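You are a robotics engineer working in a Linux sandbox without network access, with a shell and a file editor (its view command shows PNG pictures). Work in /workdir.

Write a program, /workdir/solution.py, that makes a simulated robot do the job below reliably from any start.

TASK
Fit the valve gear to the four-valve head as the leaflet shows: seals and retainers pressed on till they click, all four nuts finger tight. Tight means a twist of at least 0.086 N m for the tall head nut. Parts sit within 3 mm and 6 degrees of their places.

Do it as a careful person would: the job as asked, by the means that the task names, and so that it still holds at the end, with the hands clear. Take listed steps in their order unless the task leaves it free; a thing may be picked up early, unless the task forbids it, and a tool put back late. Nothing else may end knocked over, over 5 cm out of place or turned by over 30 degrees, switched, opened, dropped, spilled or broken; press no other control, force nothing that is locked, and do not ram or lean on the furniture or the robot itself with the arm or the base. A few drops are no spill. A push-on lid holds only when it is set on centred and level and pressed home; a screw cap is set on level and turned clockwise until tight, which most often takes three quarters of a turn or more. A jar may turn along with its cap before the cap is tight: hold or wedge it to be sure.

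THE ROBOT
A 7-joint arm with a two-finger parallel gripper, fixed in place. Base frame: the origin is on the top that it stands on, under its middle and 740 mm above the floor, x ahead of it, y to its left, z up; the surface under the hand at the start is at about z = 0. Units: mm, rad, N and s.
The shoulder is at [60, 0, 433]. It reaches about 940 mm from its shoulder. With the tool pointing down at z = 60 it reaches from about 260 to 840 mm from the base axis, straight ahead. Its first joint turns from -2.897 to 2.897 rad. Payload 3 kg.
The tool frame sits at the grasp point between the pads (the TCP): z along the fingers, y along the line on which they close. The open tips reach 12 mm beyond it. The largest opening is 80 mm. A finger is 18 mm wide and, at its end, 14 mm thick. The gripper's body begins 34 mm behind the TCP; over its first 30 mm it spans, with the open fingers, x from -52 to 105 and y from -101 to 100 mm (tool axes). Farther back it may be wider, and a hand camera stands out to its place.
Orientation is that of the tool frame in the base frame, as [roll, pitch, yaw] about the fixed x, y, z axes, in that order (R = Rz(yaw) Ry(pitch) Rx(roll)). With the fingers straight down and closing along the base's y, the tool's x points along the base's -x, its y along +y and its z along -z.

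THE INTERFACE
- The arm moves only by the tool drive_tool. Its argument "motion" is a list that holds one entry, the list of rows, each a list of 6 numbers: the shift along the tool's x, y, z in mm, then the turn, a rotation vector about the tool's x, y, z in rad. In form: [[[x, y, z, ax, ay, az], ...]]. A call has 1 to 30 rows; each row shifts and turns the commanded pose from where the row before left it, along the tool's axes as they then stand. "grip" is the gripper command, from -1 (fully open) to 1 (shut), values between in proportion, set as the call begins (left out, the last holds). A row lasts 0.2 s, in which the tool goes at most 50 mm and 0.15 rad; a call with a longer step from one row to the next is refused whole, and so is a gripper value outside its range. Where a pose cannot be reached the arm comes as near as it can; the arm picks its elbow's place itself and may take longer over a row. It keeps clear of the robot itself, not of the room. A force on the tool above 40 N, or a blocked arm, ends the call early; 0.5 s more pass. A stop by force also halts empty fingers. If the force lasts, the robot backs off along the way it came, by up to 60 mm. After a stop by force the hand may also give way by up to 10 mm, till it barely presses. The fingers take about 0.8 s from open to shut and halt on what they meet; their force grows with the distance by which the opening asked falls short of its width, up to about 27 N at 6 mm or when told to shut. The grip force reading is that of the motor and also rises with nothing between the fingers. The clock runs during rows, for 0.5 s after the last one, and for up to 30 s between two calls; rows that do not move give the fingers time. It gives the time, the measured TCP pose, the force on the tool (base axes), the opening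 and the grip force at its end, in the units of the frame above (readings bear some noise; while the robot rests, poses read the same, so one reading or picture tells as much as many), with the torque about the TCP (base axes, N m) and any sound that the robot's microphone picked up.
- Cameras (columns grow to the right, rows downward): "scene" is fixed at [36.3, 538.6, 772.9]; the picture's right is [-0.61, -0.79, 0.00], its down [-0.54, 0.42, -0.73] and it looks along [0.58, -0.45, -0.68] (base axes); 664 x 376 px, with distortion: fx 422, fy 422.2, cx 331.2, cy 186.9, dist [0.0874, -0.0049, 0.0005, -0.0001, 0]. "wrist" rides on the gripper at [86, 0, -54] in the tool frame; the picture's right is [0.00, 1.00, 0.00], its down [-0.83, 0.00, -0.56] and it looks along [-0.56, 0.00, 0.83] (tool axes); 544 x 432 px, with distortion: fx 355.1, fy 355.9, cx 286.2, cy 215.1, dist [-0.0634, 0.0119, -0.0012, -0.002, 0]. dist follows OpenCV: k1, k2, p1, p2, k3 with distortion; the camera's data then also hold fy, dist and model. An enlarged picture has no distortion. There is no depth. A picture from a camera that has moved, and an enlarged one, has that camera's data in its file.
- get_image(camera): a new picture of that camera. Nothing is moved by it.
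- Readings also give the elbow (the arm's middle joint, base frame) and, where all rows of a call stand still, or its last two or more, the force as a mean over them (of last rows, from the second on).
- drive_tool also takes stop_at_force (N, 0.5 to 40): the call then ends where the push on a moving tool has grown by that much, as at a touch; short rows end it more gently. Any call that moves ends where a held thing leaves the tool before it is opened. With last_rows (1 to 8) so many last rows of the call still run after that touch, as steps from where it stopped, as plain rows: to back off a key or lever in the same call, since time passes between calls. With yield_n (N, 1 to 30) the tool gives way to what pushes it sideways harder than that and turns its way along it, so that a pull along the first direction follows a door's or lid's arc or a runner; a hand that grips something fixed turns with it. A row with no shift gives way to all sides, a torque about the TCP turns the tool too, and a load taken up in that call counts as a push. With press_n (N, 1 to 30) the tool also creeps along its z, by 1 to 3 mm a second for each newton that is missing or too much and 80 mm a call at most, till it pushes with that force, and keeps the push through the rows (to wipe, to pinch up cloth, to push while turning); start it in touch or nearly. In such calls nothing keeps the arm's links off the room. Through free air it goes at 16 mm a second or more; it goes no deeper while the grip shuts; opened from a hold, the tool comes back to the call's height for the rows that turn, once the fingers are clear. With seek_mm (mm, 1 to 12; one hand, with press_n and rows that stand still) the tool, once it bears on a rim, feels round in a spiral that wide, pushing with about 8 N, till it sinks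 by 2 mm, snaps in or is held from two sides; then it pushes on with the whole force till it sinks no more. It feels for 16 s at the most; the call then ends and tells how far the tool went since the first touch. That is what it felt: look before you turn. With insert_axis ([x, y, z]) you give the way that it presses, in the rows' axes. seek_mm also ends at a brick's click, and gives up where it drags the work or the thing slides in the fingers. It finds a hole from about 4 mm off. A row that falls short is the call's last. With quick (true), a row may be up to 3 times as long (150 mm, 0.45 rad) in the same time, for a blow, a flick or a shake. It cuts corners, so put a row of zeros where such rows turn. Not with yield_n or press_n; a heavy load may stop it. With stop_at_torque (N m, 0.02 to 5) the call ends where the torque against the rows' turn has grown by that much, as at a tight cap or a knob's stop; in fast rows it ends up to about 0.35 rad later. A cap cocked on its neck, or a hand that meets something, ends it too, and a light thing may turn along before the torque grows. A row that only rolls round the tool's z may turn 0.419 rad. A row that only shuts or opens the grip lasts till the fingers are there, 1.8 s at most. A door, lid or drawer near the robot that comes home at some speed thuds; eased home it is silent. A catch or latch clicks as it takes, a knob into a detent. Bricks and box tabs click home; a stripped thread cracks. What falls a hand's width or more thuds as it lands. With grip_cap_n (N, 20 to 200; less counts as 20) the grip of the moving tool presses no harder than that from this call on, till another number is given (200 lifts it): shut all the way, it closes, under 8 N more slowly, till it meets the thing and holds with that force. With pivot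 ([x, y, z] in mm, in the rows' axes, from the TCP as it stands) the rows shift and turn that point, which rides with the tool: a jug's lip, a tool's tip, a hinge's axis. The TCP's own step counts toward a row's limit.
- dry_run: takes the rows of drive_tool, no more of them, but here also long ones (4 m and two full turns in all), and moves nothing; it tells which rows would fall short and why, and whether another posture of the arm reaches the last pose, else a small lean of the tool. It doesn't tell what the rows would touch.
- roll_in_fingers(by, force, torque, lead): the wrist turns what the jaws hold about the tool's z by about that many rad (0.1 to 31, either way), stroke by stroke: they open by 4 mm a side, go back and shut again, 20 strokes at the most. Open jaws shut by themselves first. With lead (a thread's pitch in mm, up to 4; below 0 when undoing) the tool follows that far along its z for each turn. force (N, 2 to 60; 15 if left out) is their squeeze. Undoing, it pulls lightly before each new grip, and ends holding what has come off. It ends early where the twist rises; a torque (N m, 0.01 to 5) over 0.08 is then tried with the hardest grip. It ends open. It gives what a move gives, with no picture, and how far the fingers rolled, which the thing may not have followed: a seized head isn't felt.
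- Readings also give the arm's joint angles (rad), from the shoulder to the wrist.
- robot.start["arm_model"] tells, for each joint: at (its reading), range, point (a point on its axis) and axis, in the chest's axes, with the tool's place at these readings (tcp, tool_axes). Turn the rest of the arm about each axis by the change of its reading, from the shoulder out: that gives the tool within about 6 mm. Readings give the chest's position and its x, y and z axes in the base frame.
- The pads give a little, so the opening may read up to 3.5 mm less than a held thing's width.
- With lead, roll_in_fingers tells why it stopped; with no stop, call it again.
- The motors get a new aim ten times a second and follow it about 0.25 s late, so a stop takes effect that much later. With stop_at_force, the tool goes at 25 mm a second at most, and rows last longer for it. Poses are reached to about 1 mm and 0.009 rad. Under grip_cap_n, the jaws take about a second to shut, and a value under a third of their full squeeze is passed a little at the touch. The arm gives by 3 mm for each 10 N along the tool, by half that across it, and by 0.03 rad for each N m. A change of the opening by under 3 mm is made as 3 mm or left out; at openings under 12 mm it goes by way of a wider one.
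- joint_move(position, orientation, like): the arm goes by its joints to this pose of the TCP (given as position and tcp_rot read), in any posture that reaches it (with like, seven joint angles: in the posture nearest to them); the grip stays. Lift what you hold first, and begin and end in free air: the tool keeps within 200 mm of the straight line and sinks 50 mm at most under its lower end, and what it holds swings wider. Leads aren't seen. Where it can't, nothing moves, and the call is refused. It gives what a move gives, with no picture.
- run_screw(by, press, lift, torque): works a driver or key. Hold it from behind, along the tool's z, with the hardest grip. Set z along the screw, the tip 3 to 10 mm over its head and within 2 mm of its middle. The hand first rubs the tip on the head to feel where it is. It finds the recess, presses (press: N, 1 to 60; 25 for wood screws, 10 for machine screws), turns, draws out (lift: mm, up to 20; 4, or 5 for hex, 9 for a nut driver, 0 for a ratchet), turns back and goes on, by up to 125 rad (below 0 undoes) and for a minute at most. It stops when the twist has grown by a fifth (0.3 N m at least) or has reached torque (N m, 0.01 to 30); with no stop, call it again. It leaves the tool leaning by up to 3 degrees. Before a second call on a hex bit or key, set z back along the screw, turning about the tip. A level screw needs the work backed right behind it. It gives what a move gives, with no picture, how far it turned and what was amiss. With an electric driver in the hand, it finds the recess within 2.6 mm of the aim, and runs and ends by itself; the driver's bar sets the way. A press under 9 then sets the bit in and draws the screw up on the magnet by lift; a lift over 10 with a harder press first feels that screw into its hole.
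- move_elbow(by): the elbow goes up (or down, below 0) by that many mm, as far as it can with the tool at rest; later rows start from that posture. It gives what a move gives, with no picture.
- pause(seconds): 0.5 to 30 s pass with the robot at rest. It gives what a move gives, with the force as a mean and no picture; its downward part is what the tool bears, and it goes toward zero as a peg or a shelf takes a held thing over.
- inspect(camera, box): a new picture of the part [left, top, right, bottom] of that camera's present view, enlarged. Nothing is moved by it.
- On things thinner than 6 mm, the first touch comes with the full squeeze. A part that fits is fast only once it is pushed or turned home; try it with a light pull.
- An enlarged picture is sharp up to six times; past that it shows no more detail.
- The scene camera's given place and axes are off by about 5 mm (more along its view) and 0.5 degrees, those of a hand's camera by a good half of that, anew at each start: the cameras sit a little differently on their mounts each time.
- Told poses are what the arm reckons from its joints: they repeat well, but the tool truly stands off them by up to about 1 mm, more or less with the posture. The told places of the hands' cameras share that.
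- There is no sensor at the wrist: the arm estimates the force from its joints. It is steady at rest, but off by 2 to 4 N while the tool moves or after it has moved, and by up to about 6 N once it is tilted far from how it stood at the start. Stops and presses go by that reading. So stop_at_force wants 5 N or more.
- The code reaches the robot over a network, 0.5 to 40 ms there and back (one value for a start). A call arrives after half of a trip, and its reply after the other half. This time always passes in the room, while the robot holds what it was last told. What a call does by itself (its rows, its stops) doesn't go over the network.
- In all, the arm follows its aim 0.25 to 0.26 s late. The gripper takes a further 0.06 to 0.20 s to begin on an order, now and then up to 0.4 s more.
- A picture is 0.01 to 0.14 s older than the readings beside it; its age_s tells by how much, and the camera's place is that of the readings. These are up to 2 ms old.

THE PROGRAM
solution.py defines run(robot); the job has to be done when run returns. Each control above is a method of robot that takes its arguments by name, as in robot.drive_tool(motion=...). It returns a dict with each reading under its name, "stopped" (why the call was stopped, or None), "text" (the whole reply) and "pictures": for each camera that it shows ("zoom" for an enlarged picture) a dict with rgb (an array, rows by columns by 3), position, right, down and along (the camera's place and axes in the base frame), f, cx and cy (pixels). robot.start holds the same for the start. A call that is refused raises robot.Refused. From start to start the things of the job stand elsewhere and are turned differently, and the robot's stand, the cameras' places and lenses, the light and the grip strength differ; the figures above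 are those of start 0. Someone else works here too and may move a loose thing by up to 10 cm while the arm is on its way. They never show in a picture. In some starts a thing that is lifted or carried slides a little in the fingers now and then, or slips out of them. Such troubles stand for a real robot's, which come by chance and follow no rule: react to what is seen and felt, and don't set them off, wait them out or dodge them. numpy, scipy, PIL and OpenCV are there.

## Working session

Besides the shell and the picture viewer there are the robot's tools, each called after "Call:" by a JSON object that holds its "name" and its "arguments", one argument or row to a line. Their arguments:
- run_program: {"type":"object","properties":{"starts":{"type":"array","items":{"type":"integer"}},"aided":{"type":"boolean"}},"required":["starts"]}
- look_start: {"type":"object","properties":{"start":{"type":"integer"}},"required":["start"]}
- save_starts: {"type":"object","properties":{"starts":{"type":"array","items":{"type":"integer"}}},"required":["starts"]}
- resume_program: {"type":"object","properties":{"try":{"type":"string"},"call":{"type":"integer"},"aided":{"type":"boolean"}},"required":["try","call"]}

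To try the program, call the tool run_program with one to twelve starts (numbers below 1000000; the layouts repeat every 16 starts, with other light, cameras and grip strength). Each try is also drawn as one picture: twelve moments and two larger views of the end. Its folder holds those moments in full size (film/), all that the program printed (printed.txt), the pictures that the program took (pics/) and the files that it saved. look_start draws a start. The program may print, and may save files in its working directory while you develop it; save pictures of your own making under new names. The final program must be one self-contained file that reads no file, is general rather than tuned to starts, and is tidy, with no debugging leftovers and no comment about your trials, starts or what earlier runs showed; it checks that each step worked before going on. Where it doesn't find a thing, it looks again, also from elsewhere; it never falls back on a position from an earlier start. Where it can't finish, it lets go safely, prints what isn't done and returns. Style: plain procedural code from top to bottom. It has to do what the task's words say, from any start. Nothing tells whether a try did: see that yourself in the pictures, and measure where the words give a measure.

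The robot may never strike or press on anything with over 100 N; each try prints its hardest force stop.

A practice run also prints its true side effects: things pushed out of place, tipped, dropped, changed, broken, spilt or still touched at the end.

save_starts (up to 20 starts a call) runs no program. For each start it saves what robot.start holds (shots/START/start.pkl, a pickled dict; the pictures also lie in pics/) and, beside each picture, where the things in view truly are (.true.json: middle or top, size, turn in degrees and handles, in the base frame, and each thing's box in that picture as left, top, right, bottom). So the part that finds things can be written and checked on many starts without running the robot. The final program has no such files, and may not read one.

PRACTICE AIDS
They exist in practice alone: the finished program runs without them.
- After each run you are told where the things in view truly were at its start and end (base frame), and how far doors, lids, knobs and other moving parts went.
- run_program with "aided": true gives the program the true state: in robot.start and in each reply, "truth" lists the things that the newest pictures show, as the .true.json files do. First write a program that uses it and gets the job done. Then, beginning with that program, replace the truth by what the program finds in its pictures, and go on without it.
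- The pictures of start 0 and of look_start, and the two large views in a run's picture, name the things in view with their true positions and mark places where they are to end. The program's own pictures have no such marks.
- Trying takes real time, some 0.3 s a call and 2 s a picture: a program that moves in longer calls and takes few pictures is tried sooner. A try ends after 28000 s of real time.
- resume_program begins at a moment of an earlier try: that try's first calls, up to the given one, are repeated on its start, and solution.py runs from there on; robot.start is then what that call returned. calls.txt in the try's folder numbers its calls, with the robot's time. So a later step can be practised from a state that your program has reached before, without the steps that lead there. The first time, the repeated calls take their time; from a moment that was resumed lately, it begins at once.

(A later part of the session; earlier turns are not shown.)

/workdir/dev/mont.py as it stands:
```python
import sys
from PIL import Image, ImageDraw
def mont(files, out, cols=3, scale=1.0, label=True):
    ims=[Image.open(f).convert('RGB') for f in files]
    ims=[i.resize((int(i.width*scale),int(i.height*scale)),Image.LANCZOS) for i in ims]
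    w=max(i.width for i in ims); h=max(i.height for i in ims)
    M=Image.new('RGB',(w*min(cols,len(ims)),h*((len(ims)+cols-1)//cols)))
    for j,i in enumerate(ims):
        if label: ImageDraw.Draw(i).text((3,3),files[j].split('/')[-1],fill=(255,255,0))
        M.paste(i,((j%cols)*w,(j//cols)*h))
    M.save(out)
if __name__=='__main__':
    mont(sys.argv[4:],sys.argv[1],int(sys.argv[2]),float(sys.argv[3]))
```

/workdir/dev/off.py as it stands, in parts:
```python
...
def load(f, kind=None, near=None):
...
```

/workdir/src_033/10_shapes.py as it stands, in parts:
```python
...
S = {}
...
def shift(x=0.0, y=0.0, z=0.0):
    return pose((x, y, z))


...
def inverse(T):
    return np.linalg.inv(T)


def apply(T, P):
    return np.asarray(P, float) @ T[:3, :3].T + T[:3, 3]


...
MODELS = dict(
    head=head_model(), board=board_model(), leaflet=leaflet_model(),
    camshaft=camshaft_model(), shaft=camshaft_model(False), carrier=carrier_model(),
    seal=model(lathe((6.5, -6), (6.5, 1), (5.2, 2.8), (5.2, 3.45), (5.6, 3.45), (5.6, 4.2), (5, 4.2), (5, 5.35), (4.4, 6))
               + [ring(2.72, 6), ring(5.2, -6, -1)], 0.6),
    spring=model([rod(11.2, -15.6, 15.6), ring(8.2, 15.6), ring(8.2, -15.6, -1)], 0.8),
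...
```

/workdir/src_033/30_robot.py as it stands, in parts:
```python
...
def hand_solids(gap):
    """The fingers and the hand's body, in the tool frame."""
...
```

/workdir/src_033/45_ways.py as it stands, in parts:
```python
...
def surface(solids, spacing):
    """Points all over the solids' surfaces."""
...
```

View /tmp/m.png

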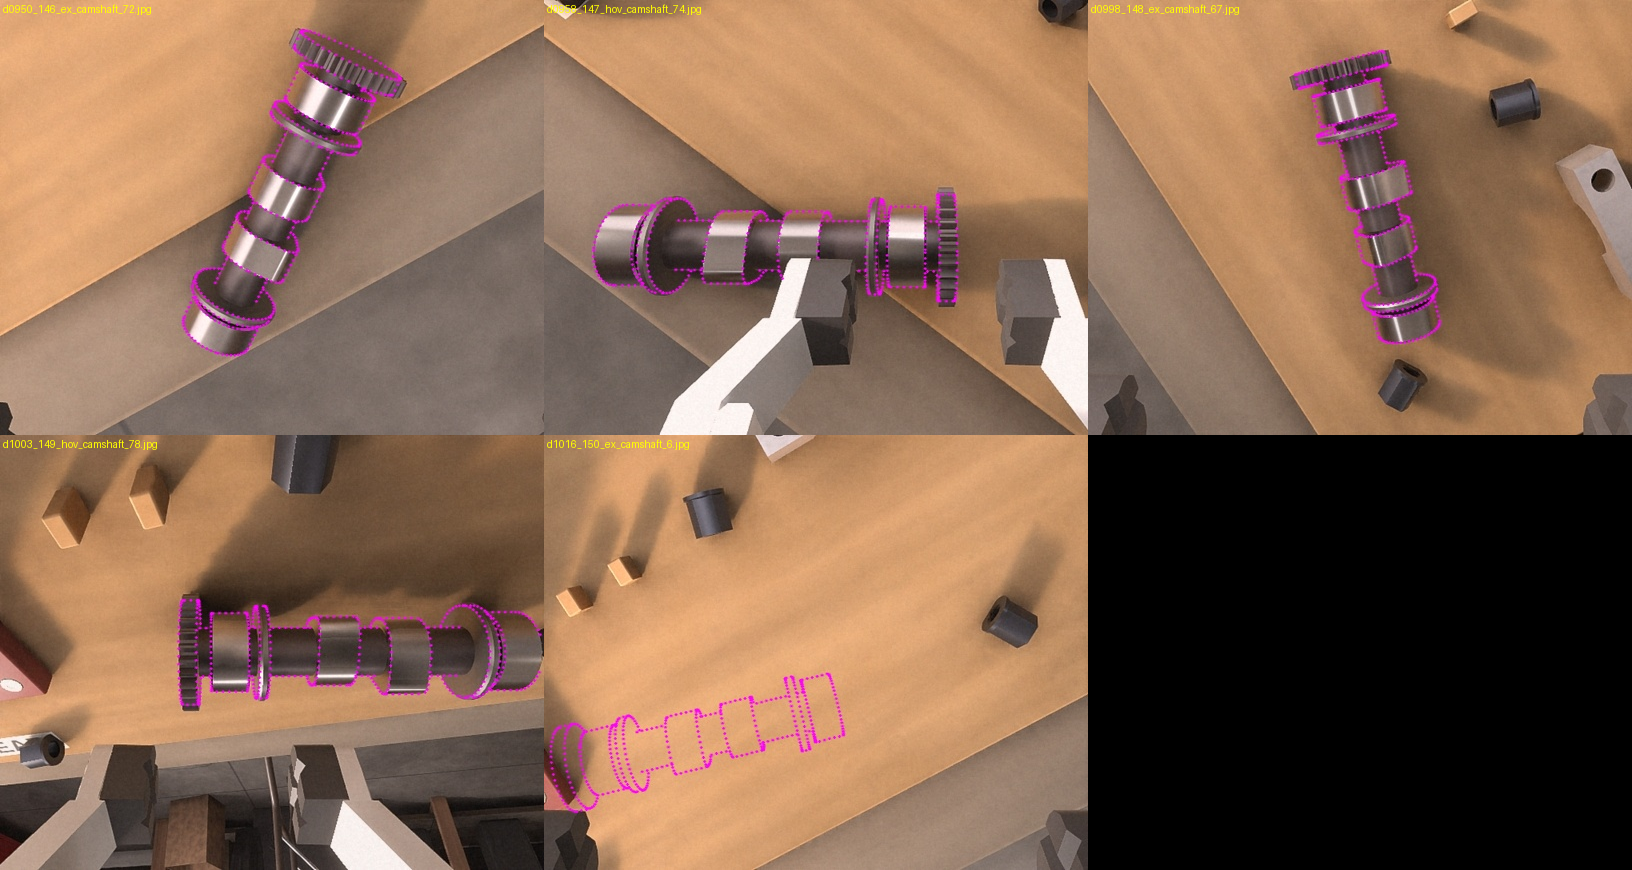

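```bash
cd /workdir && cat > dev/t_cam.py <<'E'
from off import *
import sys
for f in sys.argv[1:]:
    pic, poses = load(f)
    T = poses[0]
    tool = shift(z=-28) @ pic['tool']
    H = inverse(T) @ tool
    up = T[2, :3]
    pts = surface(hand_solids(34.8)[1:], 0.5)
    out = []
    X = apply(H, pts)
    for k, (planes, corners) in enumerate(MODELS['camshaft']['solids']):
        d = (X @ planes[:, :3].T - planes[:, 3]).max(1)
        out.append(d.min())
    print(f.split('/')[1], f.split('/')[-1][:5], 'cam', T[:3, 3].round(0), 'board', apply(inverse(S['board']), T[:3,3]).round(0)[:2], 'roll', np.degrees(np.arctan2(up[0], up[2])).round(), 'grip roll', np.degrees(np.arctan2(-H[0, 2], -H[2, 2])).round(), 'clear shaft/gear/j/fl/lobe', np.round(out[:5], 1))
E
cd dev && python3 t_cam.py $(ls ../runs/03[13]_start*/d*hov_camshaft*.pkl) 2>&1 | sed 's/runs //' ; cd ..; for r in runs/03[13]_start*; do echo -n "$r: "; awk '/===== camshaft/{f=1} /===== dowel/{f=0} f' $r/log.txt | grep -E "plan|gap [0-9.]+ of|FAILED|SLIP" | sed -E 's/^ *[0-9.]+ +//; s/width.*\] //; s/ of 26.8//' | tr '\n' ';'; echo; done
```

```text
d0699 cam [403.  44.  33.] board [136. -33.] roll -3.0 grip roll -9.0 clear shaft/gear/j/fl/lobe [ 3.3  3.7 10.2  4.2 -0.4]
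d0820 cam [763. 199.  24.] board [ 170. -140.] roll -97.0 grip roll -101.0 clear shaft/gear/j/fl/lobe [ 4.5  3.  11.   5.   1.4]
d0860 cam [399. -16.  29.] board [-240.  -34.] roll -57.0 grip roll -89.0 clear shaft/gear/j/fl/lobe [ 3.1  4.3  9.8  3.7 -1.4]
d0866 cam [399. -16.  29.] board [-240.  -34.] roll -62.0 grip roll -105.0 clear shaft/gear/j/fl/lobe [ 3.3  3.6 10.5  4.5  0.3]
d0872 cam [400. -16.  28.] board [-240.  -34.] roll -58.0 grip roll -95.0 clear shaft/gear/j/fl/lobe [3.9 4.3 9.7 3.7 0. ]
d0889 cam [400. -17.  28.] board [-240.  -35.] roll -55.0 grip roll -99.0 clear shaft/gear/j/fl/lobe [13.6  4.6  9.6  6.6  9.8]
d0902 cam [400. -16.  28.] board [-240.  -34.] roll -57.0 grip roll -108.0 clear shaft/gear/j/fl/lobe [ 3.3  4.  10.1  4.   0.3]
d0924 cam [390.  37.  28.] board [-209.   10.] roll -55.0 grip roll -99.0 clear shaft/gear/j/fl/lobe [ 3.1  4.8  9.2  3.2 -0.2]
d0930 cam [390.  36.  28.] board [-209.   10.] roll -57.0 grip roll -107.0 clear shaft/gear/j/fl/lobe [3.8 4.3 9.7 3.7 0.8]
d0953 cam [453.  16.  28.] board [-179.  -49.] roll -67.0 grip roll -110.0 clear shaft/gear/j/fl/lobe [ 3.2  3.9 10.1  4.   0.3]
d0958 cam [453.  16.  28.] board [-179.  -49.] roll -56.0 grip roll -89.0 clear shaft/gear/j/fl/lobe [ 4.1  3.9 10.1  4.1 -0.4]
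d0964 cam [453.  16.  28.] board [-179.  -49.] roll -56.0 grip roll -105.0 clear shaft/gear/j/fl/lobe [3.1 4.4 9.6 3.6 0.1]
d0986 cam [421. -59.  28.] board [-254.  -80.] roll -57.0 grip roll -88.0 clear shaft/gear/j/fl/lobe [ 3.8  4.4  9.6  3.6 -0.8]
d0992 cam [421. -59.  29.] board [-255.  -80.] roll -59.0 grip roll -101.0 clear shaft/gear/j/fl/lobe [3.2 4.3 9.8 3.7 0.1]
d1019 cam [333.  18.  28.] board [-263.   37.] roll -104.0 grip roll -58.0 clear shaft/gear/j/fl/lobe [ 3.9  4.4  9.6  3.5 -2.5]
d1031 cam [332.  18.  28.] board [-263.   38.] roll -144.0 grip roll -161.0 clear shaft/gear/j/fl/lobe [4.  4.2 9.8 3.8 1. ]
d1041 cam [332.  18.  28.] board [-263.   38.] roll -145.0 grip roll -100.0 clear shaft/gear/j/fl/lobe [4.1 5.4 8.7 2.6 0.9]
d1077 cam [370. 121.  28.] board [-163.   84.] roll 177.0 grip roll 167.0 clear shaft/gear/j/fl/lobe [ 7.5 30.1 21.5 16.9  4.5]
d1082 cam [370. 121.  29.] board [-163.   84.] roll 170.0 grip roll 163.0 clear shaft/gear/j/fl/lobe [ 8.2 32.4 22.6 17.8  5.2]
d1088 cam [370. 121.  28.] board [-163.   84.] roll 173.0 grip roll 173.0 clear shaft/gear/j/fl/lobe [ 9.1 30.8 21.4 16.8  5.8]
d1124 cam [402. -17.  28.] board [-238.  -36.] roll 169.0 grip roll -151.0 clear shaft/gear/j/fl/lobe [8.1 4.1 9.9 3.9 5. ]
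d1130 cam [401. -17.  28.] board [-239.  -36.] roll 171.0 grip roll -149.0 clear shaft/gear/j/fl/lobe [10.   3.9 10.1  4.1  6.9]
d1163 cam [390.  37.  29.] board [-208.   10.] roll -92.0 grip roll -45.0 clear shaft/gear/j/fl/lobe [ 3.9  3.6 10.4  4.4 -2.5]
d1174 cam [390.  37.  28.] board [-209.   10.] roll -101.0 grip roll -119.0 clear shaft/gear/j/fl/lobe [ 4.4  3.9 10.2  4.1  1.3]
d1179 cam [390.  37.  28.] board [-209.   10.] roll -101.0 grip roll -120.0 clear shaft/gear/j/fl/lobe [ 2.8  3.7 10.3  4.2 -0.2]
d1207 cam [317.  66.  28.] board [-240.   83.] roll -172.0 grip roll -124.0 clear shaft/gear/j/fl/lobe [4.6 4.8 9.2 3.2 1.7]
d1211 cam [317.  66.  29.] board [-240.   83.] roll -162.0 grip roll -114.0 clear shaft/gear/j/fl/lobe [3.4 5.  9.1 3.  0.4]
d1216 cam [317.  66.  29.] board [-240.   83.] roll -160.0 grip roll -109.0 clear shaft/gear/j/fl/lobe [4.1 4.3 9.7 3.7 1.1]
d1254 cam [453.  15.  28.] board [-180.  -51.] roll -80.0 grip roll -104.0 clear shaft/gear/j/fl/lobe [ 3.1  3.8 10.2  4.1  0. ]
d1259 cam [453.  15.  28.] board [-180.  -51.] roll -81.0 grip roll -101.0 clear shaft/gear/j/fl/lobe [4.1 4.3 9.7 3.7 1. ]
d1303 cam [366. 133.  28.] board [-158.   95.] roll 151.0 grip roll 150.0 clear shaft/gear/j/fl/lobe [ 9.2 31.1 21.7 16.9  6.1]
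d1335 cam [400. -17.  28.] board [-240.  -35.] roll 150.0 grip roll 112.0 clear shaft/gear/j/fl/lobe [5.3 4.1 9.9 3.9 2.3]
d1368 cam [348.  -7.  28.] board [-269.    9.] roll 56.0 grip roll 18.0 clear shaft/gear/j/fl/lobe [5.7 4.1 9.9 3.8 2.7]
d0851 cam [456. 332.  28.] board [  35. -122.] roll 9.0 grip roll -1.0 clear shaft/gear/j/fl/lobe [ 3.8  3.9 10.1  4.   0.7]
d0843 cam [324. 154.  27.] board [166. 106.] roll 4.0 grip roll -7.0 clear shaft/gear/j/fl/lobe [4.8 4.2 9.8 3.8 1.1]
d0963 cam [357. 144.  27.] board [184.  66.] roll 15.0 grip roll 24.0 clear shaft/gear/j/fl/lobe [ 3.5  3.7 10.3  4.2  0.5]
d0968 cam [357. 144.  28.] board [184.  66.] roll 9.0 grip roll 12.0 clear shaft/gear/j/fl/lobe [3.5 4.2 9.8 3.8 0.6]
d0973 cam [357. 144.  28.] board [184.  66.] roll 9.0 grip roll 18.0 clear shaft/gear/j/fl/lobe [3.7 4.3 9.6 3.6 0.7]
d1012 cam [540. 210.  89.] board [0. 0.] roll -3.0 grip roll -1.0 clear shaft/gear/j/fl/lobe [ 3.3  3.5 10.5  4.5  0.3]
d0827 cam [290. 225.  35.] board [150.  35.] roll 2.0 grip roll -9.0 clear shaft/gear/j/fl/lobe [ 4.4  3.4 10.6  4.6  0.4]
d0808 cam [  80. -297.   16.] board [143. 179.] roll -168.0 grip roll 145.0 clear shaft/gear/j/fl/lobe [ 7.3  3.5 10.5  4.4  4.2]
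d0847 cam [ 339. -217.   27.] board [222. -79.] roll 101.0 grip roll 107.0 clear shaft/gear/j/fl/lobe [3.1 3.8 9.9 3.9 0.2]
d0876 cam [ 340. -213.   27.] board [226. -81.] roll 54.0 grip roll 17.0 clear shaft/gear/j/fl/lobe [10.5  4.6  9.4  3.5  7.3]
d0787 cam [116. 343.  21.] board [ 374. -133.] roll 14.0 grip roll 19.0 clear shaft/gear/j/fl/lobe [ 4.2  3.1 10.9  4.8  1.2]
d0872 cam [ 368. -116.   22.] board [ 324. -158.] roll -11.0 grip roll 1.0 clear shaft/gear/j/fl/lobe [ 2.8  3.7 10.3  4.2 -0.2]
d0882 cam [ 369. -116.   22.] board [ 324. -158.] roll -7.0 grip roll 10.0 clear shaft/gear/j/fl/lobe [ 3.8  3.8 10.2  4.1  0.8]
d0891 cam [ 368. -117.   22.] board [ 324. -158.] roll -9.0 grip roll 4.0 clear shaft/gear/j/fl/lobe [ 3.7  4.  10.   4.   0.7]
d0802 cam [340. 225.  35.] board [150.  35.] roll 0.0 grip roll -1.0 clear shaft/gear/j/fl/lobe [3.2 4.1 9.9 3.9 0.1]
d0826 cam [250. 340.  28.] board [240. -80.] roll 11.0 grip roll -36.0 clear shaft/gear/j/fl/lobe [ 4.4  3.5 10.5  4.4 -1.6]
d0837 cam [251. 340.  28.] board [240. -80.] roll 9.0 grip roll 3.0 clear shaft/gear/j/fl/lobe [3.8 4.7 9.4 3.3 0.8]
d0813 cam [294. 183.  22.] board [362. -78.] roll 17.0 grip roll 24.0 clear shaft/gear/j/fl/lobe [ 3.6  3.9 10.   4.   0.7]
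d0822 cam [294. 183.  21.] board [362. -78.] roll 12.0 grip roll 13.0 clear shaft/gear/j/fl/lobe [ 4.2  3.3 10.7  4.7  1.2]
d0831 cam [294. 183.  22.] board [362. -78.] roll 11.0 grip roll 17.0 clear shaft/gear/j/fl/lobe [ 2.4  3.  11.1  5.1 -0.7]
d0840 cam [403.  44.  32.] board [137. -34.] roll -4.0 grip roll -7.0 clear shaft/gear/j/fl/lobe [ 3.2  4.7  9.4  3.3 -0.5]
d0958 cam [267. 470.  22.] board [ 173. -160.] roll 99.0 grip roll 50.0 clear shaft/gear/j/fl/lobe [ 5.   3.3 10.7  4.7  2. ]
d1003 cam [228. 384.  29.] board [213. -74.] roll 37.0 grip roll 23.0 clear shaft/gear/j/fl/lobe [4.4 4.3 9.7 3.7 1.5]
d0896 cam [357. 144.  29.] board [184.  65.] roll 9.0 grip roll 18.0 clear shaft/gear/j/fl/lobe [ 3.2  3.5 10.6  4.5  0.1]
d0959 cam [540. 151.  86.] board [ 1. 58.] roll -57.0 grip roll -69.0 clear shaft/gear/j/fl/lobe [17.9 40.3 24.9 19.4 14.7]
d0998 cam [316. 164.  28.] board [225.  45.] roll -99.0 grip roll -117.0 clear shaft/gear/j/fl/lobe [4.4 4.6 9.5 3.4 1.4]
d1004 cam [316. 164.  28.] board [224.  45.] roll -98.0 grip roll -120.0 clear shaft/gear/j/fl/lobe [4.  4.5 9.6 3.5 0.9]
d1033 cam [316. 144.  28.] board [225.  65.] roll -166.0 grip roll 148.0 clear shaft/gear/j/fl/lobe [ 4.   3.6 10.4  4.4  1.1]
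d1038 cam [316. 144.  29.] board [224.  65.] roll -146.0 grip roll 166.0 clear shaft/gear/j/fl/lobe [ 3.   4.4  9.7  3.6 -0. ]
d1050 cam [316. 143.  27.] board [225.  66.] roll -165.0 grip roll -114.0 clear shaft/gear/j/fl/lobe [ 4.6  3.9 10.   4.   1.6]
d1062 cam [316. 144.  29.] board [224.  66.] roll -159.0 grip roll 152.0 clear shaft/gear/j/fl/lobe [ 2.8  3.4 10.5  4.5 -0.1]
d1091 cam [325. 137.  29.] board [216.  73.] roll -167.0 grip roll -117.0 clear shaft/gear/j/fl/lobe [3.6 4.1 9.8 3.8 0.7]
d1095 cam [325. 137.  29.] board [216.  73.] roll -155.0 grip roll -104.0 clear shaft/gear/j/fl/lobe [3.7 4.4 9.7 3.6 0.6]
d1120 cam [325. 148.  28.] board [215.  61.] roll -120.0 grip roll -148.0 clear shaft/gear/j/fl/lobe [ 3.5  3.2 10.8  4.8  0.4]
d1147 cam [314. 164.  29.] board [226.  45.] roll -114.0 grip roll -140.0 clear shaft/gear/j/fl/lobe [ 4.  4. 10.  4.  1.]
d1153 cam [314. 164.  28.] board [226.  45.] roll -114.0 grip roll -141.0 clear shaft/gear/j/fl/lobe [ 4.2  4.  10.1  4.   1.2]
d1175 cam [308. 140.  28.] board [232.  69.] roll 163.0 grip roll 111.0 clear shaft/gear/j/fl/lobe [3.9 4.2 9.8 3.8 0.9]
d1215 cam [752. 213.  28.] board [-211.   -4.] roll 63.0 grip roll 60.0 clear shaft/gear/j/fl/lobe [3.5 4.3 9.8 3.7 0.4]
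d1221 cam [752. 214.  28.] board [-212.   -5.] roll 78.0 grip roll 74.0 clear shaft/gear/j/fl/lobe [ 3.2  2.1 11.4  5.8  0.4]
d1228 cam [753. 213.  28.] board [-212.   -5.] roll 78.0 grip roll 75.0 clear shaft/gear/j/fl/lobe [ 4.1  3.7 10.3  4.2  1. ]
d1259 cam [707. 257.  28.] board [-167.  -48.] roll 36.0 grip roll 19.0 clear shaft/gear/j/fl/lobe [ 5.3  3.9 10.2  4.1  2.3]
d1272 cam [708. 257.  29.] board [-167.  -49.] roll 36.0 grip roll 19.0 clear shaft/gear/j/fl/lobe [ 3.5  3.5 10.6  4.5  0.5]
d0704 cam [  79. -298.   16.] board [141. 181.] roll -168.0 grip roll 148.0 clear shaft/gear/j/fl/lobe [6.9 4.2 9.9 3.9 3.9]
d0710 cam [  79. -298.   16.] board [141. 181.] roll -160.0 grip roll 152.0 clear shaft/gear/j/fl/lobe [30.8 21.8 25.9 23.7 27.8]
d0749 cam [ 338. -212.   28.] board [227. -78.] roll 123.0 grip roll 129.0 clear shaft/gear/j/fl/lobe [ 3.   4.4  9.7  3.6 -0. ]
d0754 cam [ 338. -212.   28.] board [227. -78.] roll 124.0 grip roll 131.0 clear shaft/gear/j/fl/lobe [ 4.1  3.7 10.4  4.3  1.1]
d0786 cam [ 341. -214.   27.] board [226. -81.] roll 78.0 grip roll 32.0 clear shaft/gear/j/fl/lobe [ 5.2  3.8 10.2  4.2  2.2]
d0828 cam [ 339. -213.   27.] board [226. -78.] roll 11.0 grip roll 11.0 clear shaft/gear/j/fl/lobe [ 4.8  3.8 10.2  4.2  1.8]
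d1421 cam [116. 341.  21.] board [ 372. -132.] roll 14.0 grip roll 20.0 clear shaft/gear/j/fl/lobe [ 2.2  4.3  9.7  3.6 -0.8]
d0780 cam [267. 170.  21.] board [372. -49.] roll 10.0 grip roll 16.0 clear shaft/gear/j/fl/lobe [ 4.9  2.9 11.2  5.1  1.8]
d0815 cam [268. 170.  22.] board [371. -49.] roll 11.0 grip roll 18.0 clear shaft/gear/j/fl/lobe [ 4.2  3.6 10.4  4.3  1.1]
d1027 cam [ 369. -116.   22.] board [ 324. -158.] roll -15.0 grip roll 5.0 clear shaft/gear/j/fl/lobe [3.1 4.1 9.9 3.9 0.1]
d0892 cam [763. 198.  25.] board [ 169. -140.] roll -94.0 grip roll -99.0 clear shaft/gear/j/fl/lobe [4.8 4.6 9.4 3.3 1.5]
d0931 cam [383.  21.  29.] board [-225.    4.] roll -161.0 grip roll -117.0 clear shaft/gear/j/fl/lobe [ 3.8  3.9 10.2  4.1  0.7]
d0974 cam [373. -61.  29.] board [-289.  -47.] roll 177.0 grip roll 135.0 clear shaft/gear/j/fl/lobe [10.2  4.7  9.3  3.3  7.3]
d1003 cam [347. -67.  28.] board [-313.  -33.] roll 92.0 grip roll 44.0 clear shaft/gear/j/fl/lobe [ 3.4  3.4 10.6  4.6  0.5]
d1040 cam [422. -17.  28.] board [-224.  -51.] roll 10.0 grip roll 10.0 clear shaft/gear/j/fl/lobe [ 4.   3.9 10.2  4.2  1. ]
d0967 cam [ 278. -188.   35.] board [160.  97.] roll -11.0 grip roll 2.0 clear shaft/gear/j/fl/lobe [20.2 47.3 34.  29.  17.3]
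d1001 cam [ 610. -379.   28.] board [-210.   -3.] roll 5.0 grip roll 2.0 clear shaft/gear/j/fl/lobe [ 4.7  3.5 10.5  4.5  1.7]
d1371 cam [239. 146.  22.] board [376. -62.] roll 11.0 grip roll 19.0 clear shaft/gear/j/fl/lobe [ 2.6  4.   9.9  3.9 -0.3]
d0761 cam [290. 176.  35.] board [150.  35.] roll 1.0 grip roll -5.0 clear shaft/gear/j/fl/lobe [ 3.9  3.8 10.2  4.2  0.5]
d0755 cam [291. 225.  35.] board [150.  35.] roll -0.0 grip roll -8.0 clear shaft/gear/j/fl/lobe [ 3.7  2.9 11.1  5.  -0.1]
runs/031_start0: plan 0.1 direct;gap 26.4;
runs/031_start10: plan 5.72 set 50;gap 26.2;plan 5.61 set 50;plan 5.6 set 50;plan 5.61 set 50;AIM FAILED;plan 4.35 set 50;plan 8.72 set 50;gap 26.2;plan 5.75 set 50;plan 5.75 set 50;gap 26.2;plan 5.73 set 50;plan 5.61 set 50;plan 5.73 set 50;gap 26.2;plan 5.59 set 50;plan 5.59 set 50;gap 26.2;plan 6.17 set -32;plan 6.33 set 50;plan 6.17 set -32;gap 26.2;plan 11.3 set 25;plan 11.43 set 20;plan 11.31 set 20;gap 23.8 of 26;plan 7.04 set 50;plan 6.78 set 50;gap 26.2;plan 0.44 direct;plan 6.16 set 50;plan 6.38 set 50;gap 26.2;plan 6.71 set -32;plan 6.83 set -32;plan 6.43 set -32;gap 26.2;plan 5.62 set 50;plan 5.61 set 50;gap 26.2;plan 10.81 set 20;gap 25.0 of 26;plan 5.89 set 50;gap 26.2;plan 0.48 direct;gap 26.2;
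runs/031_start11: 
runs/031_start13: plan 0.1 direct;gap 26.0;
runs/031_start15: plan 0.96 direct;gap 26.2;
runs/031_start2: plan 0.64 direct;plan 0.83 direct;plan 0.65 direct;gap 26.4;INSERT FAILED;plan 0.01 direct;gap 26.4;
runs/031_start3: plan 0.2 direct;gap 26.4;
runs/031_start4: plan 7.17 set -32;gap 26.2;plan 6.09 set 50;gap 26.2;plan 0.85 direct;gap 26.2;
runs/031_start5: plan 0.8 direct;gap 26.3;
runs/031_start7: plan 0.41 direct;plan 0.33 direct;plan 0.39 direct;gap 26.2;
runs/031_start8: plan 0.04 direct;gap 26.2;plan 0.21 direct;plan 0.14 direct;gap 26.2;
runs/031_start9: plan 1.16 direct;plan 1.52 direct;plan 1.18 direct;gap 26.3;
runs/033_start16: plan 0.16 direct;gap 26.4;
runs/033_start17: plan 4.82 set -32;gap 26.3;plan 1.26 direct;gap 0.0;TAKE FAILED;
runs/033_start18: plan 0.66 direct;gap 26.2;SLIP since 10.4 at [  5.1   37.57 146.96];plan 10.43 set 35;gap 23.0 of 26;plan 6.18 set 50;plan 6.42 set 50;gap 26.2;plan 5.04 set -32;plan 6.91 set -32;plan 6.47 set -32;AIM FAILED;plan 7.04 set -32;gap 4.5;SLIP since 1.1 at [224.98  67.08  40.69];plan 6.58 set -32;plan 6.69 set -32;gap 0.0;TAKE FAILED;plan 6.9 set 50;gap 26.2;plan 6.3 set 50;plan 6.54 set 50;gap 0.0;TAKE FAILED;plan 6.24 set -32;gap 26.2;plan 4.88 set 50;plan 4.65 set 50;plan 4.74 set 50;gap 26.2;plan 4.74 set 50;plan 0.71 direct;gap 26.2;
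runs/033_start20: plan 7.58 set -32;plan 7.29 set -32;gap 26.3;plan 6.0 set 50;plan 6.22 set 50;gap 26.3;plan 4.39 set -32;gap 26.3;plan 0.48 direct;gap 26.3;
runs/033_start21: plan 0.8 direct;gap 26.3;
runs/033_start22: plan 1.52 direct;gap 26.0;SLIP since 1.3 at [372.76 -48.16  34.32];plan 1.46 direct;gap 26.3;
runs/033_start23: plan 0.32 direct;gap 26.5;
runs/033_start26: plan 5.75 set 50;gap 26.4;plan 6.3 set -32;gap 26.4;plan 6.36 set 50;gap 0.0;TAKE FAILED;plan 4.43 set -32;gap 26.4;plan 0.24 direct;gap 26.4;
runs/033_start27: plan 7.6 set 5;gap 23.2 of 26;plan 0.01 direct;gap 26.3;
runs/033_start28: plan 2.02 direct;gap 26.2;
runs/033_start30: plan 0.58 direct;gap 26.2;
runs/033_start35: plan 0.22 direct;gap 26.1;
```

```bash
cd /workdir && awk '/===== dowel/{f=1} f' runs/033_start35/log.txt | cut -c1-330 | sed -E 's/ +/ /g; s/\(the readings are from after the stop\)//' | grep -v "^ *[0-9.]* *\(spot\|big\)" | head -150
```

```text
 781.9 ===== dowel [23. 44. 92.]
 786.7 examine dowel 2 0.53 [416.84 172.32 23. ] [ 1.63 -0.53 -0. ] 98
 786.7 plan 8.7 width 12.0 tool z [ 0.15 0.73 -0.67] G [-4. -0. 9.] set -32
 794.2 hover 0.0 [ 5.78 -0.18 -5. ] 90
 794.2 AIM FAILED
 804.0 examine dowel 57 0.91 [170.21 114.26 8. ] [-0.43 -0.36 0. ] 0
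 804.0 BLOCKED
 813.2 examine dowel 55 0.84 [354.33 369.97 20. ] [-0.56 0.12 0. ] 0
 813.2 plan 0.0 width 12 tool z [-0. 0. -1.] G [ 0. -0. 15.] direct
 817.2 hover 0.87 [0.03 0.15 0.01] 0
 827.2 miss [ 0.42 0.25 -0.49 -0.02 0. -0.21]
 828.3 gap 10.7 of 12
 829.7 inhand 0.8 [ 0. 0.08 -0.41] [ 0.36 -0.05 0. ]
 836.1 head 0.71 [0.42 0.17 0.13]
 836.1 inhand 0.8 [ 0.16 0.01 -0.11] [0.29 0.03 0. ]
 840.8 lower -0.0 F 3.6 miss [ 0.18 -0.28]
 845.8 ! p [418.5 216.1 115.7] F [-2.7 0.1 3.4] gap 9.3 STOP stopped in row 4: the force on the tool changed by as much as was asked; the commanded pose now lies on the row's line, as far along as the tool got 
 847.1 lower 2.8 F 4.3 miss [0.35 0.09]
 849.5 ! p [418.4 215.8 115.1] F [-2.2 -1.2 4.8] gap 9.3 STOP stopped in row 3: the force on the tool changed by as much as was asked; the commanded pose now lies on the row's line, as far along as the tool got 
 850.7 lower 2.2 F 5.4 miss [ 0.25 -0.21]
 853.0 ! p [417.8 216.2 114.3] F [-5.5 0.2 6. ] gap 9.3 STOP stopped in row 3: the force on the tool changed by as much as was asked; the commanded pose now lies on the row's line, as far along as the tool got 
 854.1 lower 1.4 F 8.1 miss [-0.35 0.19]
 855.2 press 7 -0.4 F 25.7
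 857.1 cpu 198
 857.1 ===== dowel [-23. -44. 92.]
 862.3 examine dowel 23 0.31 [176.72 238.83 18. ] [ 0.74 -1.09 -0. ] 90
 865.7 examine dowel 0 0.0 [175.78 239.57 20. ] [-0.2 -0.35 2. ] 0
 865.7 SEEK dowel [175.98 239.93 18. ] 0 -1
 868.5 examine dowel 50 0.82 [170.54 114.11 8. ] [ 0.33 -0.15 -0. ] 0
 868.5 BLOCKED
 877.6 examine dowel 9 0.29 [421.71 203.94 72.65] [ 4.87 31.62 49.65] 90
 888.5 examine dowel -2 0.0 [418.19 173.64 18. ] [ 1.35 1.32 -5. ] 90
 888.5 SEEK dowel [416.84 172.32 23. ] 0 0
 894.2 examine dowel 52 0.83 [170.37 114.14 8. ] [-0.17 0.03 -0. ] 0
 894.2 BLOCKED
 894.2 MAKE ROOM
 894.2 shove False
 907.8 examine carrier 355 0.81 [175.3 210.09 11.67] [-0.12 -0.34 -0.27] 0
 907.8 plan 4.87 width 55.4 tool z [-0.76 0. -0.65] G [-26.05 -0. 28.85] set 50
 911.5 hover 0.77 [ 0.02 -0.09 -0.06] 0
 921.2 miss [ 0.37 -0.21 -0.92 -0.01 -0.16 0.1 ]
 922.6 gap 55.7 of 55.4
 923.9 place [255.34 -35.2 11.35 0. -0. 14.96]
 927.3 ! p [191.9 295.9 65.8] F [-3. 0.3 1.5] gap 55.7 STOP stopped in row 1: the force on the tool passed its limit at 76 N ; the commanded pose is now the measured one 
 928.3 ! p [191.8 295.9 66. ] F [-3.7 -1.8 1.9] gap 55.7 STOP stopped in row 3: the force on the tool changed by as much as was asked; the commanded pose now lies on the row's line, as far along as the tool got 
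 934.2 examine dowel 56 0.85 [171.12 113.68 8. ] [ 0.75 -0.47 0. ] 0
 934.2 BLOCKED
 934.2 MAKE ROOM
 934.2 shove (array([130., 0., 0.]), array([ 162.97, 158.35, 30.47, -3.43, -144.65, -10.87]))
 948.9 ! p [205.8 158.3 31.1] F [-4. -0.6 3.5] gap 79.8 STOP stopped in row 10: the force on the tool passed its limit at 40 N ; the commanded pose is now the measured one 
 956.1 examine dowel 57 0.85 [212.02 112.57 8. ] [-1.93 -1.05 -0. ] 0
 956.1 plan 9.05 width 9 tool z [-0.56 -0.32 -0.77] G [-9. 0. 16.] set 40
 962.2 hover 0.85 [-0.23 0.21 -0. ] 0
 972.3 miss [ 1.27 0.05 -0.45 0.03 0.22 0.07]
 973.3 gap 10.7 of 9
 974.6 place [ 180.33 -50.16 19.35 -0. -0. -104.66]
 978.6 ! p [261.3 313.8 56.3] F [-2.2 0.6 5.2] gap 10.7 STOP stopped in row 2: the force on the tool passed its limit at 42 N ; the commanded pose is now the measured one 
 979.8 ! p [261.4 314. 56.3] F [-1.8 1.3 5. ] gap 10.7 STOP stopped in row 3: the force on the tool changed by as much as was asked; the commanded pose now lies on the row's line, as far along as the tool got 
 984.6 examine dowel 48 0.78 [260.48 310.82 20. ] [ -0.17 -0.48 -17.11] 0
 984.6 plan 0.06 width 12 tool z [-0. -0. -1.] G [ 0. -0. 15.] direct
 988.2 hover 0.41 [ 2.2 1.45 -2.47] 14
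 988.2 plan 4.49 width 12.0 tool z [-0.01 -0.01 -1. ] G [-0. -0. 9.] set -14
1000.3 hover 0.86 [-1.89 -1.66 2.47] 0
1000.3 plan 0.06 width 12 tool z [ 0. 0. -1.] G [ 0. -0. 15.] direct
1008.3 hover 0.28 [-0.93 -1.85 -0. ] 0
1008.3 AIM FAILED
1012.2 examine dowel 52 0.81 [260.48 310.75 20. ] [-0.31 0.14 -0. ] 0
1012.2 plan 0.06 width 12 tool z [-0. -0. -1.] G [ 0. -0. 15.] direct
1018.0 hover 0.82 [-0.13 -0.03 0. ] 0
1018.0 ! p [260.8 309.8 59.2] F [-1.7 -0.8 5.2] gap 19.7 STOP stopped in row 1: the force on the tool passed its limit at 40 N ; the commanded pose is now the measured one 
1020.2 ! p [261. 310.1 59.2] F [-0.4 1. 7.8] gap 19.7 STOP stopped in row 3: the force on the tool changed by as much as was asked; the commanded pose now lies on the row's line, as far along as the tool got 
1021.3 miss [ 0.88 0.21 -24.19 -0.32 0.11 0.04]
1021.3 TAKE FAILED
1025.6 examine dowel 48 0.78 [260.48 310.63 20. ] [ 0.13 -0.09 -0.01] 0
1025.6 plan 0.06 width 12 tool z [ 0. -0. -1.] G [ 0. 0. 15.] direct
1029.0 hover 0.47 [-0.09 -0.01 -0. ] 0
1031.7 ! p [261.4 311.5 59. ] F [-1.1 1.6 6.9] gap 20.0 STOP stopped in row 3: the force on the tool changed by as much as was asked; the commanded pose now lies on the row's line, as far along as the tool got 
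1032.8 miss [ -1.31 0.27 -24. -0.89 0. -0.08]
1032.8 TAKE FAILED
1036.3 examine dowel 52 0.82 [260.61 310.59 20. ] [ 0.22 -0.03 0. ] 0
1036.3 plan 0.06 width 12 tool z [-0. -0. -1.] G [ 0. 0. 15.] direct
1043.0 hover 0.85 [-0.05 0.07 0. ] 0
1045.0 ! p [260.1 311.5 59.3] F [-3.6 1.3 8.2] gap 20.0 STOP stopped in row 3: the force on the tool changed by as much as was asked; the commanded pose now lies on the row's line, as far along as the tool got 
1046.2 miss [ -0.61 -0.74 -24.3 -0.09 -0.23 -0. ]
1046.2 TAKE FAILED
1050.3 examine dowel 47 0.77 [260.26 310.69 20. ] [-0.29 0.03 -0. ] 0
1050.3 plan 0.06 width 12 tool z [-0. -0. -1.] G [ 0. 0. 15.] direct
1054.7 hover 0.69 [0.12 0.08 0. ] 0
1057.3 ! p [260. 311.1 53.6] F [-2.1 0.1 3.5] gap 20.0 STOP stopped in row 2: the force on the tool changed by as much as was asked; the commanded pose now lies on the row's line, as far along as the tool got 
1058.3 miss [ 0.32 0.4 -18.6 -0.03 0. -0.14]
1058.3 TAKE FAILED
1059.2 SEEK dowel [260.39 310.77 20. ] 1 1
1070.4 examine dowel 54 0.83 [260.38 310.15 20. ] [-0.04 -0.56 0. ] 0
1070.4 plan 0.07 width 12 tool z [ 0. 0. -1.] G [ 0. -0. 15.] direct
1075.7 hover 0.41 [-0.8 1.59 -0.85] 17
1075.7 plan 0.63 width 12 tool z [-0.17 0.24 -0.96] G [ 0. 0. 15.] direct
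1081.3 hover 0.78 [ 1.07 -1.31 0.85] 0
1081.3 plan 0.06 width 12 tool z [-0. -0. -1.] G [ 0. -0. 15.] direct
1087.9 hover 0.29 [-1.04 -1.84 -0. ] 0
1087.9 AIM FAILED
1093.4 examine dowel 56 0.84 [260.55 310.76 20. ] [-0.1 0.32 -0. ] 0
1093.4 plan 0.06 width 12 tool z [-0. -0. -1.] G [ 0. -0. 15.] direct
1099.3 hover 0.59 [ 0.87 -0.46 -0. ] 0
1101.6 ! p [261.9 310.7 59.3] F [-3.8 1.5 6.4] gap 20.0 STOP stopped in row 3: the force on the tool changed by as much as was asked; the commanded pose now lies on the row's line, as far along as the tool got 
1102.8 miss [ 0.21 -0.59 -24.3 -0.21 0.23 -0.17]
1102.8 TAKE FAILED
1107.0 examine dowel 41 0.73 [260.6 310.61 20. ] [-0.82 0.32 0. ] 0
1107.0 plan 0.06 width 12 tool z [ 0. -0. -1.] G [ 0. 0. 15.] direct
1110.6 hover 0.47 [ 0.22 0. -0. ] 0
1113.3 ! p [261.6 311.3 59.3] F [-2.1 3.7 6.6] gap 19.7 STOP stopped in row 3: the force on the tool changed by as much as was asked; the commanded pose now lies on the row's line, as far along as the tool got 
1114.4 miss [ -1.02 0.18 -24.3 -0.78 0.12 -0.18]
1114.4 TAKE FAILED
1117.9 examine dowel 51 0.8 [260.77 310.37 20. ] [-0.05 -0.25 0. ] 0
1117.9 plan 0.06 width 12 tool z [-0. -0. -1.] G [ 0. 0. 15.] direct
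1124.6 hover 0.84 [-0.26 0.06 0.01] 0
1126.8 ! p [260.9 310.5 59. ] F [-0.5 0.6 8.3] gap 19.7 STOP stopped in row 3: the force on the tool changed by as much as was asked; the commanded pose now lies on the row's line, as far along as the tool got 
1127.9 miss [ 0.37 -0.14 -23.99 -0.32 -0.23 0.19]
1127.9 TAKE FAILED
1132.0 examine dowel 41 0.72 [260.34 310.62 20. ] [-0.17 0.19 -0.01] 0
1132.0 plan 0.06 width 12 tool z [-0. -0. -1.] G [ 0. 0. 15.] direct
1136.3 hover 0.65 [0.04 0. 0. ] 0
1136.3 ! p [261.1 310.6 59.3] F [-4.1 1.2 0.9] gap 19.7 STOP stopped in row 1: the force on the tool passed its limit at 40 N ; the commanded pose is now the measured one 
1139.1 ! p [260.8 310.5 53.8] F [-0.8 0. 1. ] gap 19.7 STOP stopped in row 4: the force on the tool changed by as much as was asked; the commanded pose now lies on the row's line, as far along as the tool got 
1140.5 miss [ -0.39 -0.2 -18.8 -0.09 0.11 -0.09]
1140.5 TAKE FAILED
1141.4 SEEK dowel [260.38 310.62 20. ] 1 1
1156.5 examine dowel 52 0.82 [260.48 310.67 20. ] [-0.02 -0.18 0. ] 0
1156.5 plan 0.06 width 12 tool z [ 0. 0. -1.] G [ 0. -0. 15.] direct
1161.6 hover 0.25 [ 1.38 -1.67 -2. ] 90
1161.6 AIM FAILED
1166.7 examine dowel 3 0.32 [233.81 353.75 18. ] [4.48 3.37 0. ] 90
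1172.8 examine dowel 0 0.0 [206.7 338.1 18. ] [-22.62 -12.29 0. ] 90
1172.8 SEEK dowel [229.33 350.39 18. ] 0 0
1177.0 examine dowel 40 0.71 [260.33 310.65 20. ] [-0.16 -0.01 -0. ] 0
1177.0 plan 0.06 width 12 tool z [-0. 0. -1.] G [ 0. -0. 15.] direct
1184.7 hover 0.58 [ 1.1 -0.48 -0. ] 0
1184.7 ! p [261.2 309.7 59.3] F [-3.8 0.8 4.8] gap 19.7 STOP stopped in row 1: the force on the tool passed its limit at 45 N ; the commanded pose is now the measured one 
1188.3 ! p [261.4 310.1 59.3] F [-1.6 1. 6.5] gap 19.7 STOP stopped in row 3: the force on the tool changed by as much as was asked; the commanded pose now lies on the row's line, as far along as the tool got 
1189.5 miss [ 0.01 0.07 -24.3 -0.38 -0. 0.09]
1189.5 TAKE FAILED
1194.0 examine dowel 41 0.72 [260.33 310.66 20. ] [-1.09 0.49 0. ] 0
1194.0 plan 0.06 width 12 tool z [-0. -0. -1.] G [ 0. 0. 15.] direct
1198.0 hover 0.55 [ 0.32 -0.06 0. ] 0
1201.3 ! p [261.7 312.4 59.1] F [-3. 1.9 7. ] gap 20.3 STOP stopped in row 3: the force on the tool changed by as much as was asked; the commanded pose now lies on the row's line, as far along as the tool got 
1202.5 miss [ -1.8 1.05 -24.1 -0.38 0. -0.38]
1202.5 TAKE FAILED
1206.1 examine dowel 55 0.84 [260.5 310.9 20. ] [-0.15 0.3 -0. ] 0
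1206.1 plan 0.06 width 12 tool z [-0. -0. -1.] G [ 0. 0. 15.] direct
1213.2 hover 0.83 [-0.18 -0.51 0. ] 0
1216.2 ! p [260.1 311. 59.1] F [-3. 0.2 7.6] gap 19.7 STOP stopped in row 3: the force on the tool changed by as much as was asked; the commanded pose now lies on the row's line, as far along as the tool got 
```

```bash
cd /workdir && ls runs/033_start35/ | grep -E "^d(09[0-9]|10[0-1])" | grep jpg | tr '\n' ' '; ls runs/033_start35/film; python3 dev/mont.py /tmp/m.png 3 1.0 $(ls runs/033_start35/d{0907,0911,0984,0988,1018}*.jpg) $(ls runs/033_start35/d1059*wide.jpg runs/033_start35/d106*wide.jpg 2>/dev/null| head -1)
```

```text
d0907_134_ex_carrier_80.jpg d0911_135_hov_carrier_76.jpg d0934_136_ex_dowel_84.jpg d0956_137_ex_dowel_84.jpg d0962_138_hov_dowel_85.jpg d0984_139_ex_dowel_78.jpg d0988_140_hov_dowel_40.jpg d1000_141_hov_dowel_85.jpg d1008_142_hov_dowel_28.jpg d1012_143_ex_dowel_81.jpg d1018_144_hov_dowel_82.jpg 00_0s.png
01_37s.png
02_105s.png
03_153s.png
04_218s.png
05_300s.png
06_463s.png
07_643s.png
08_799s.png
09_946s.png
10_1167s.png
11_1344s.png
```

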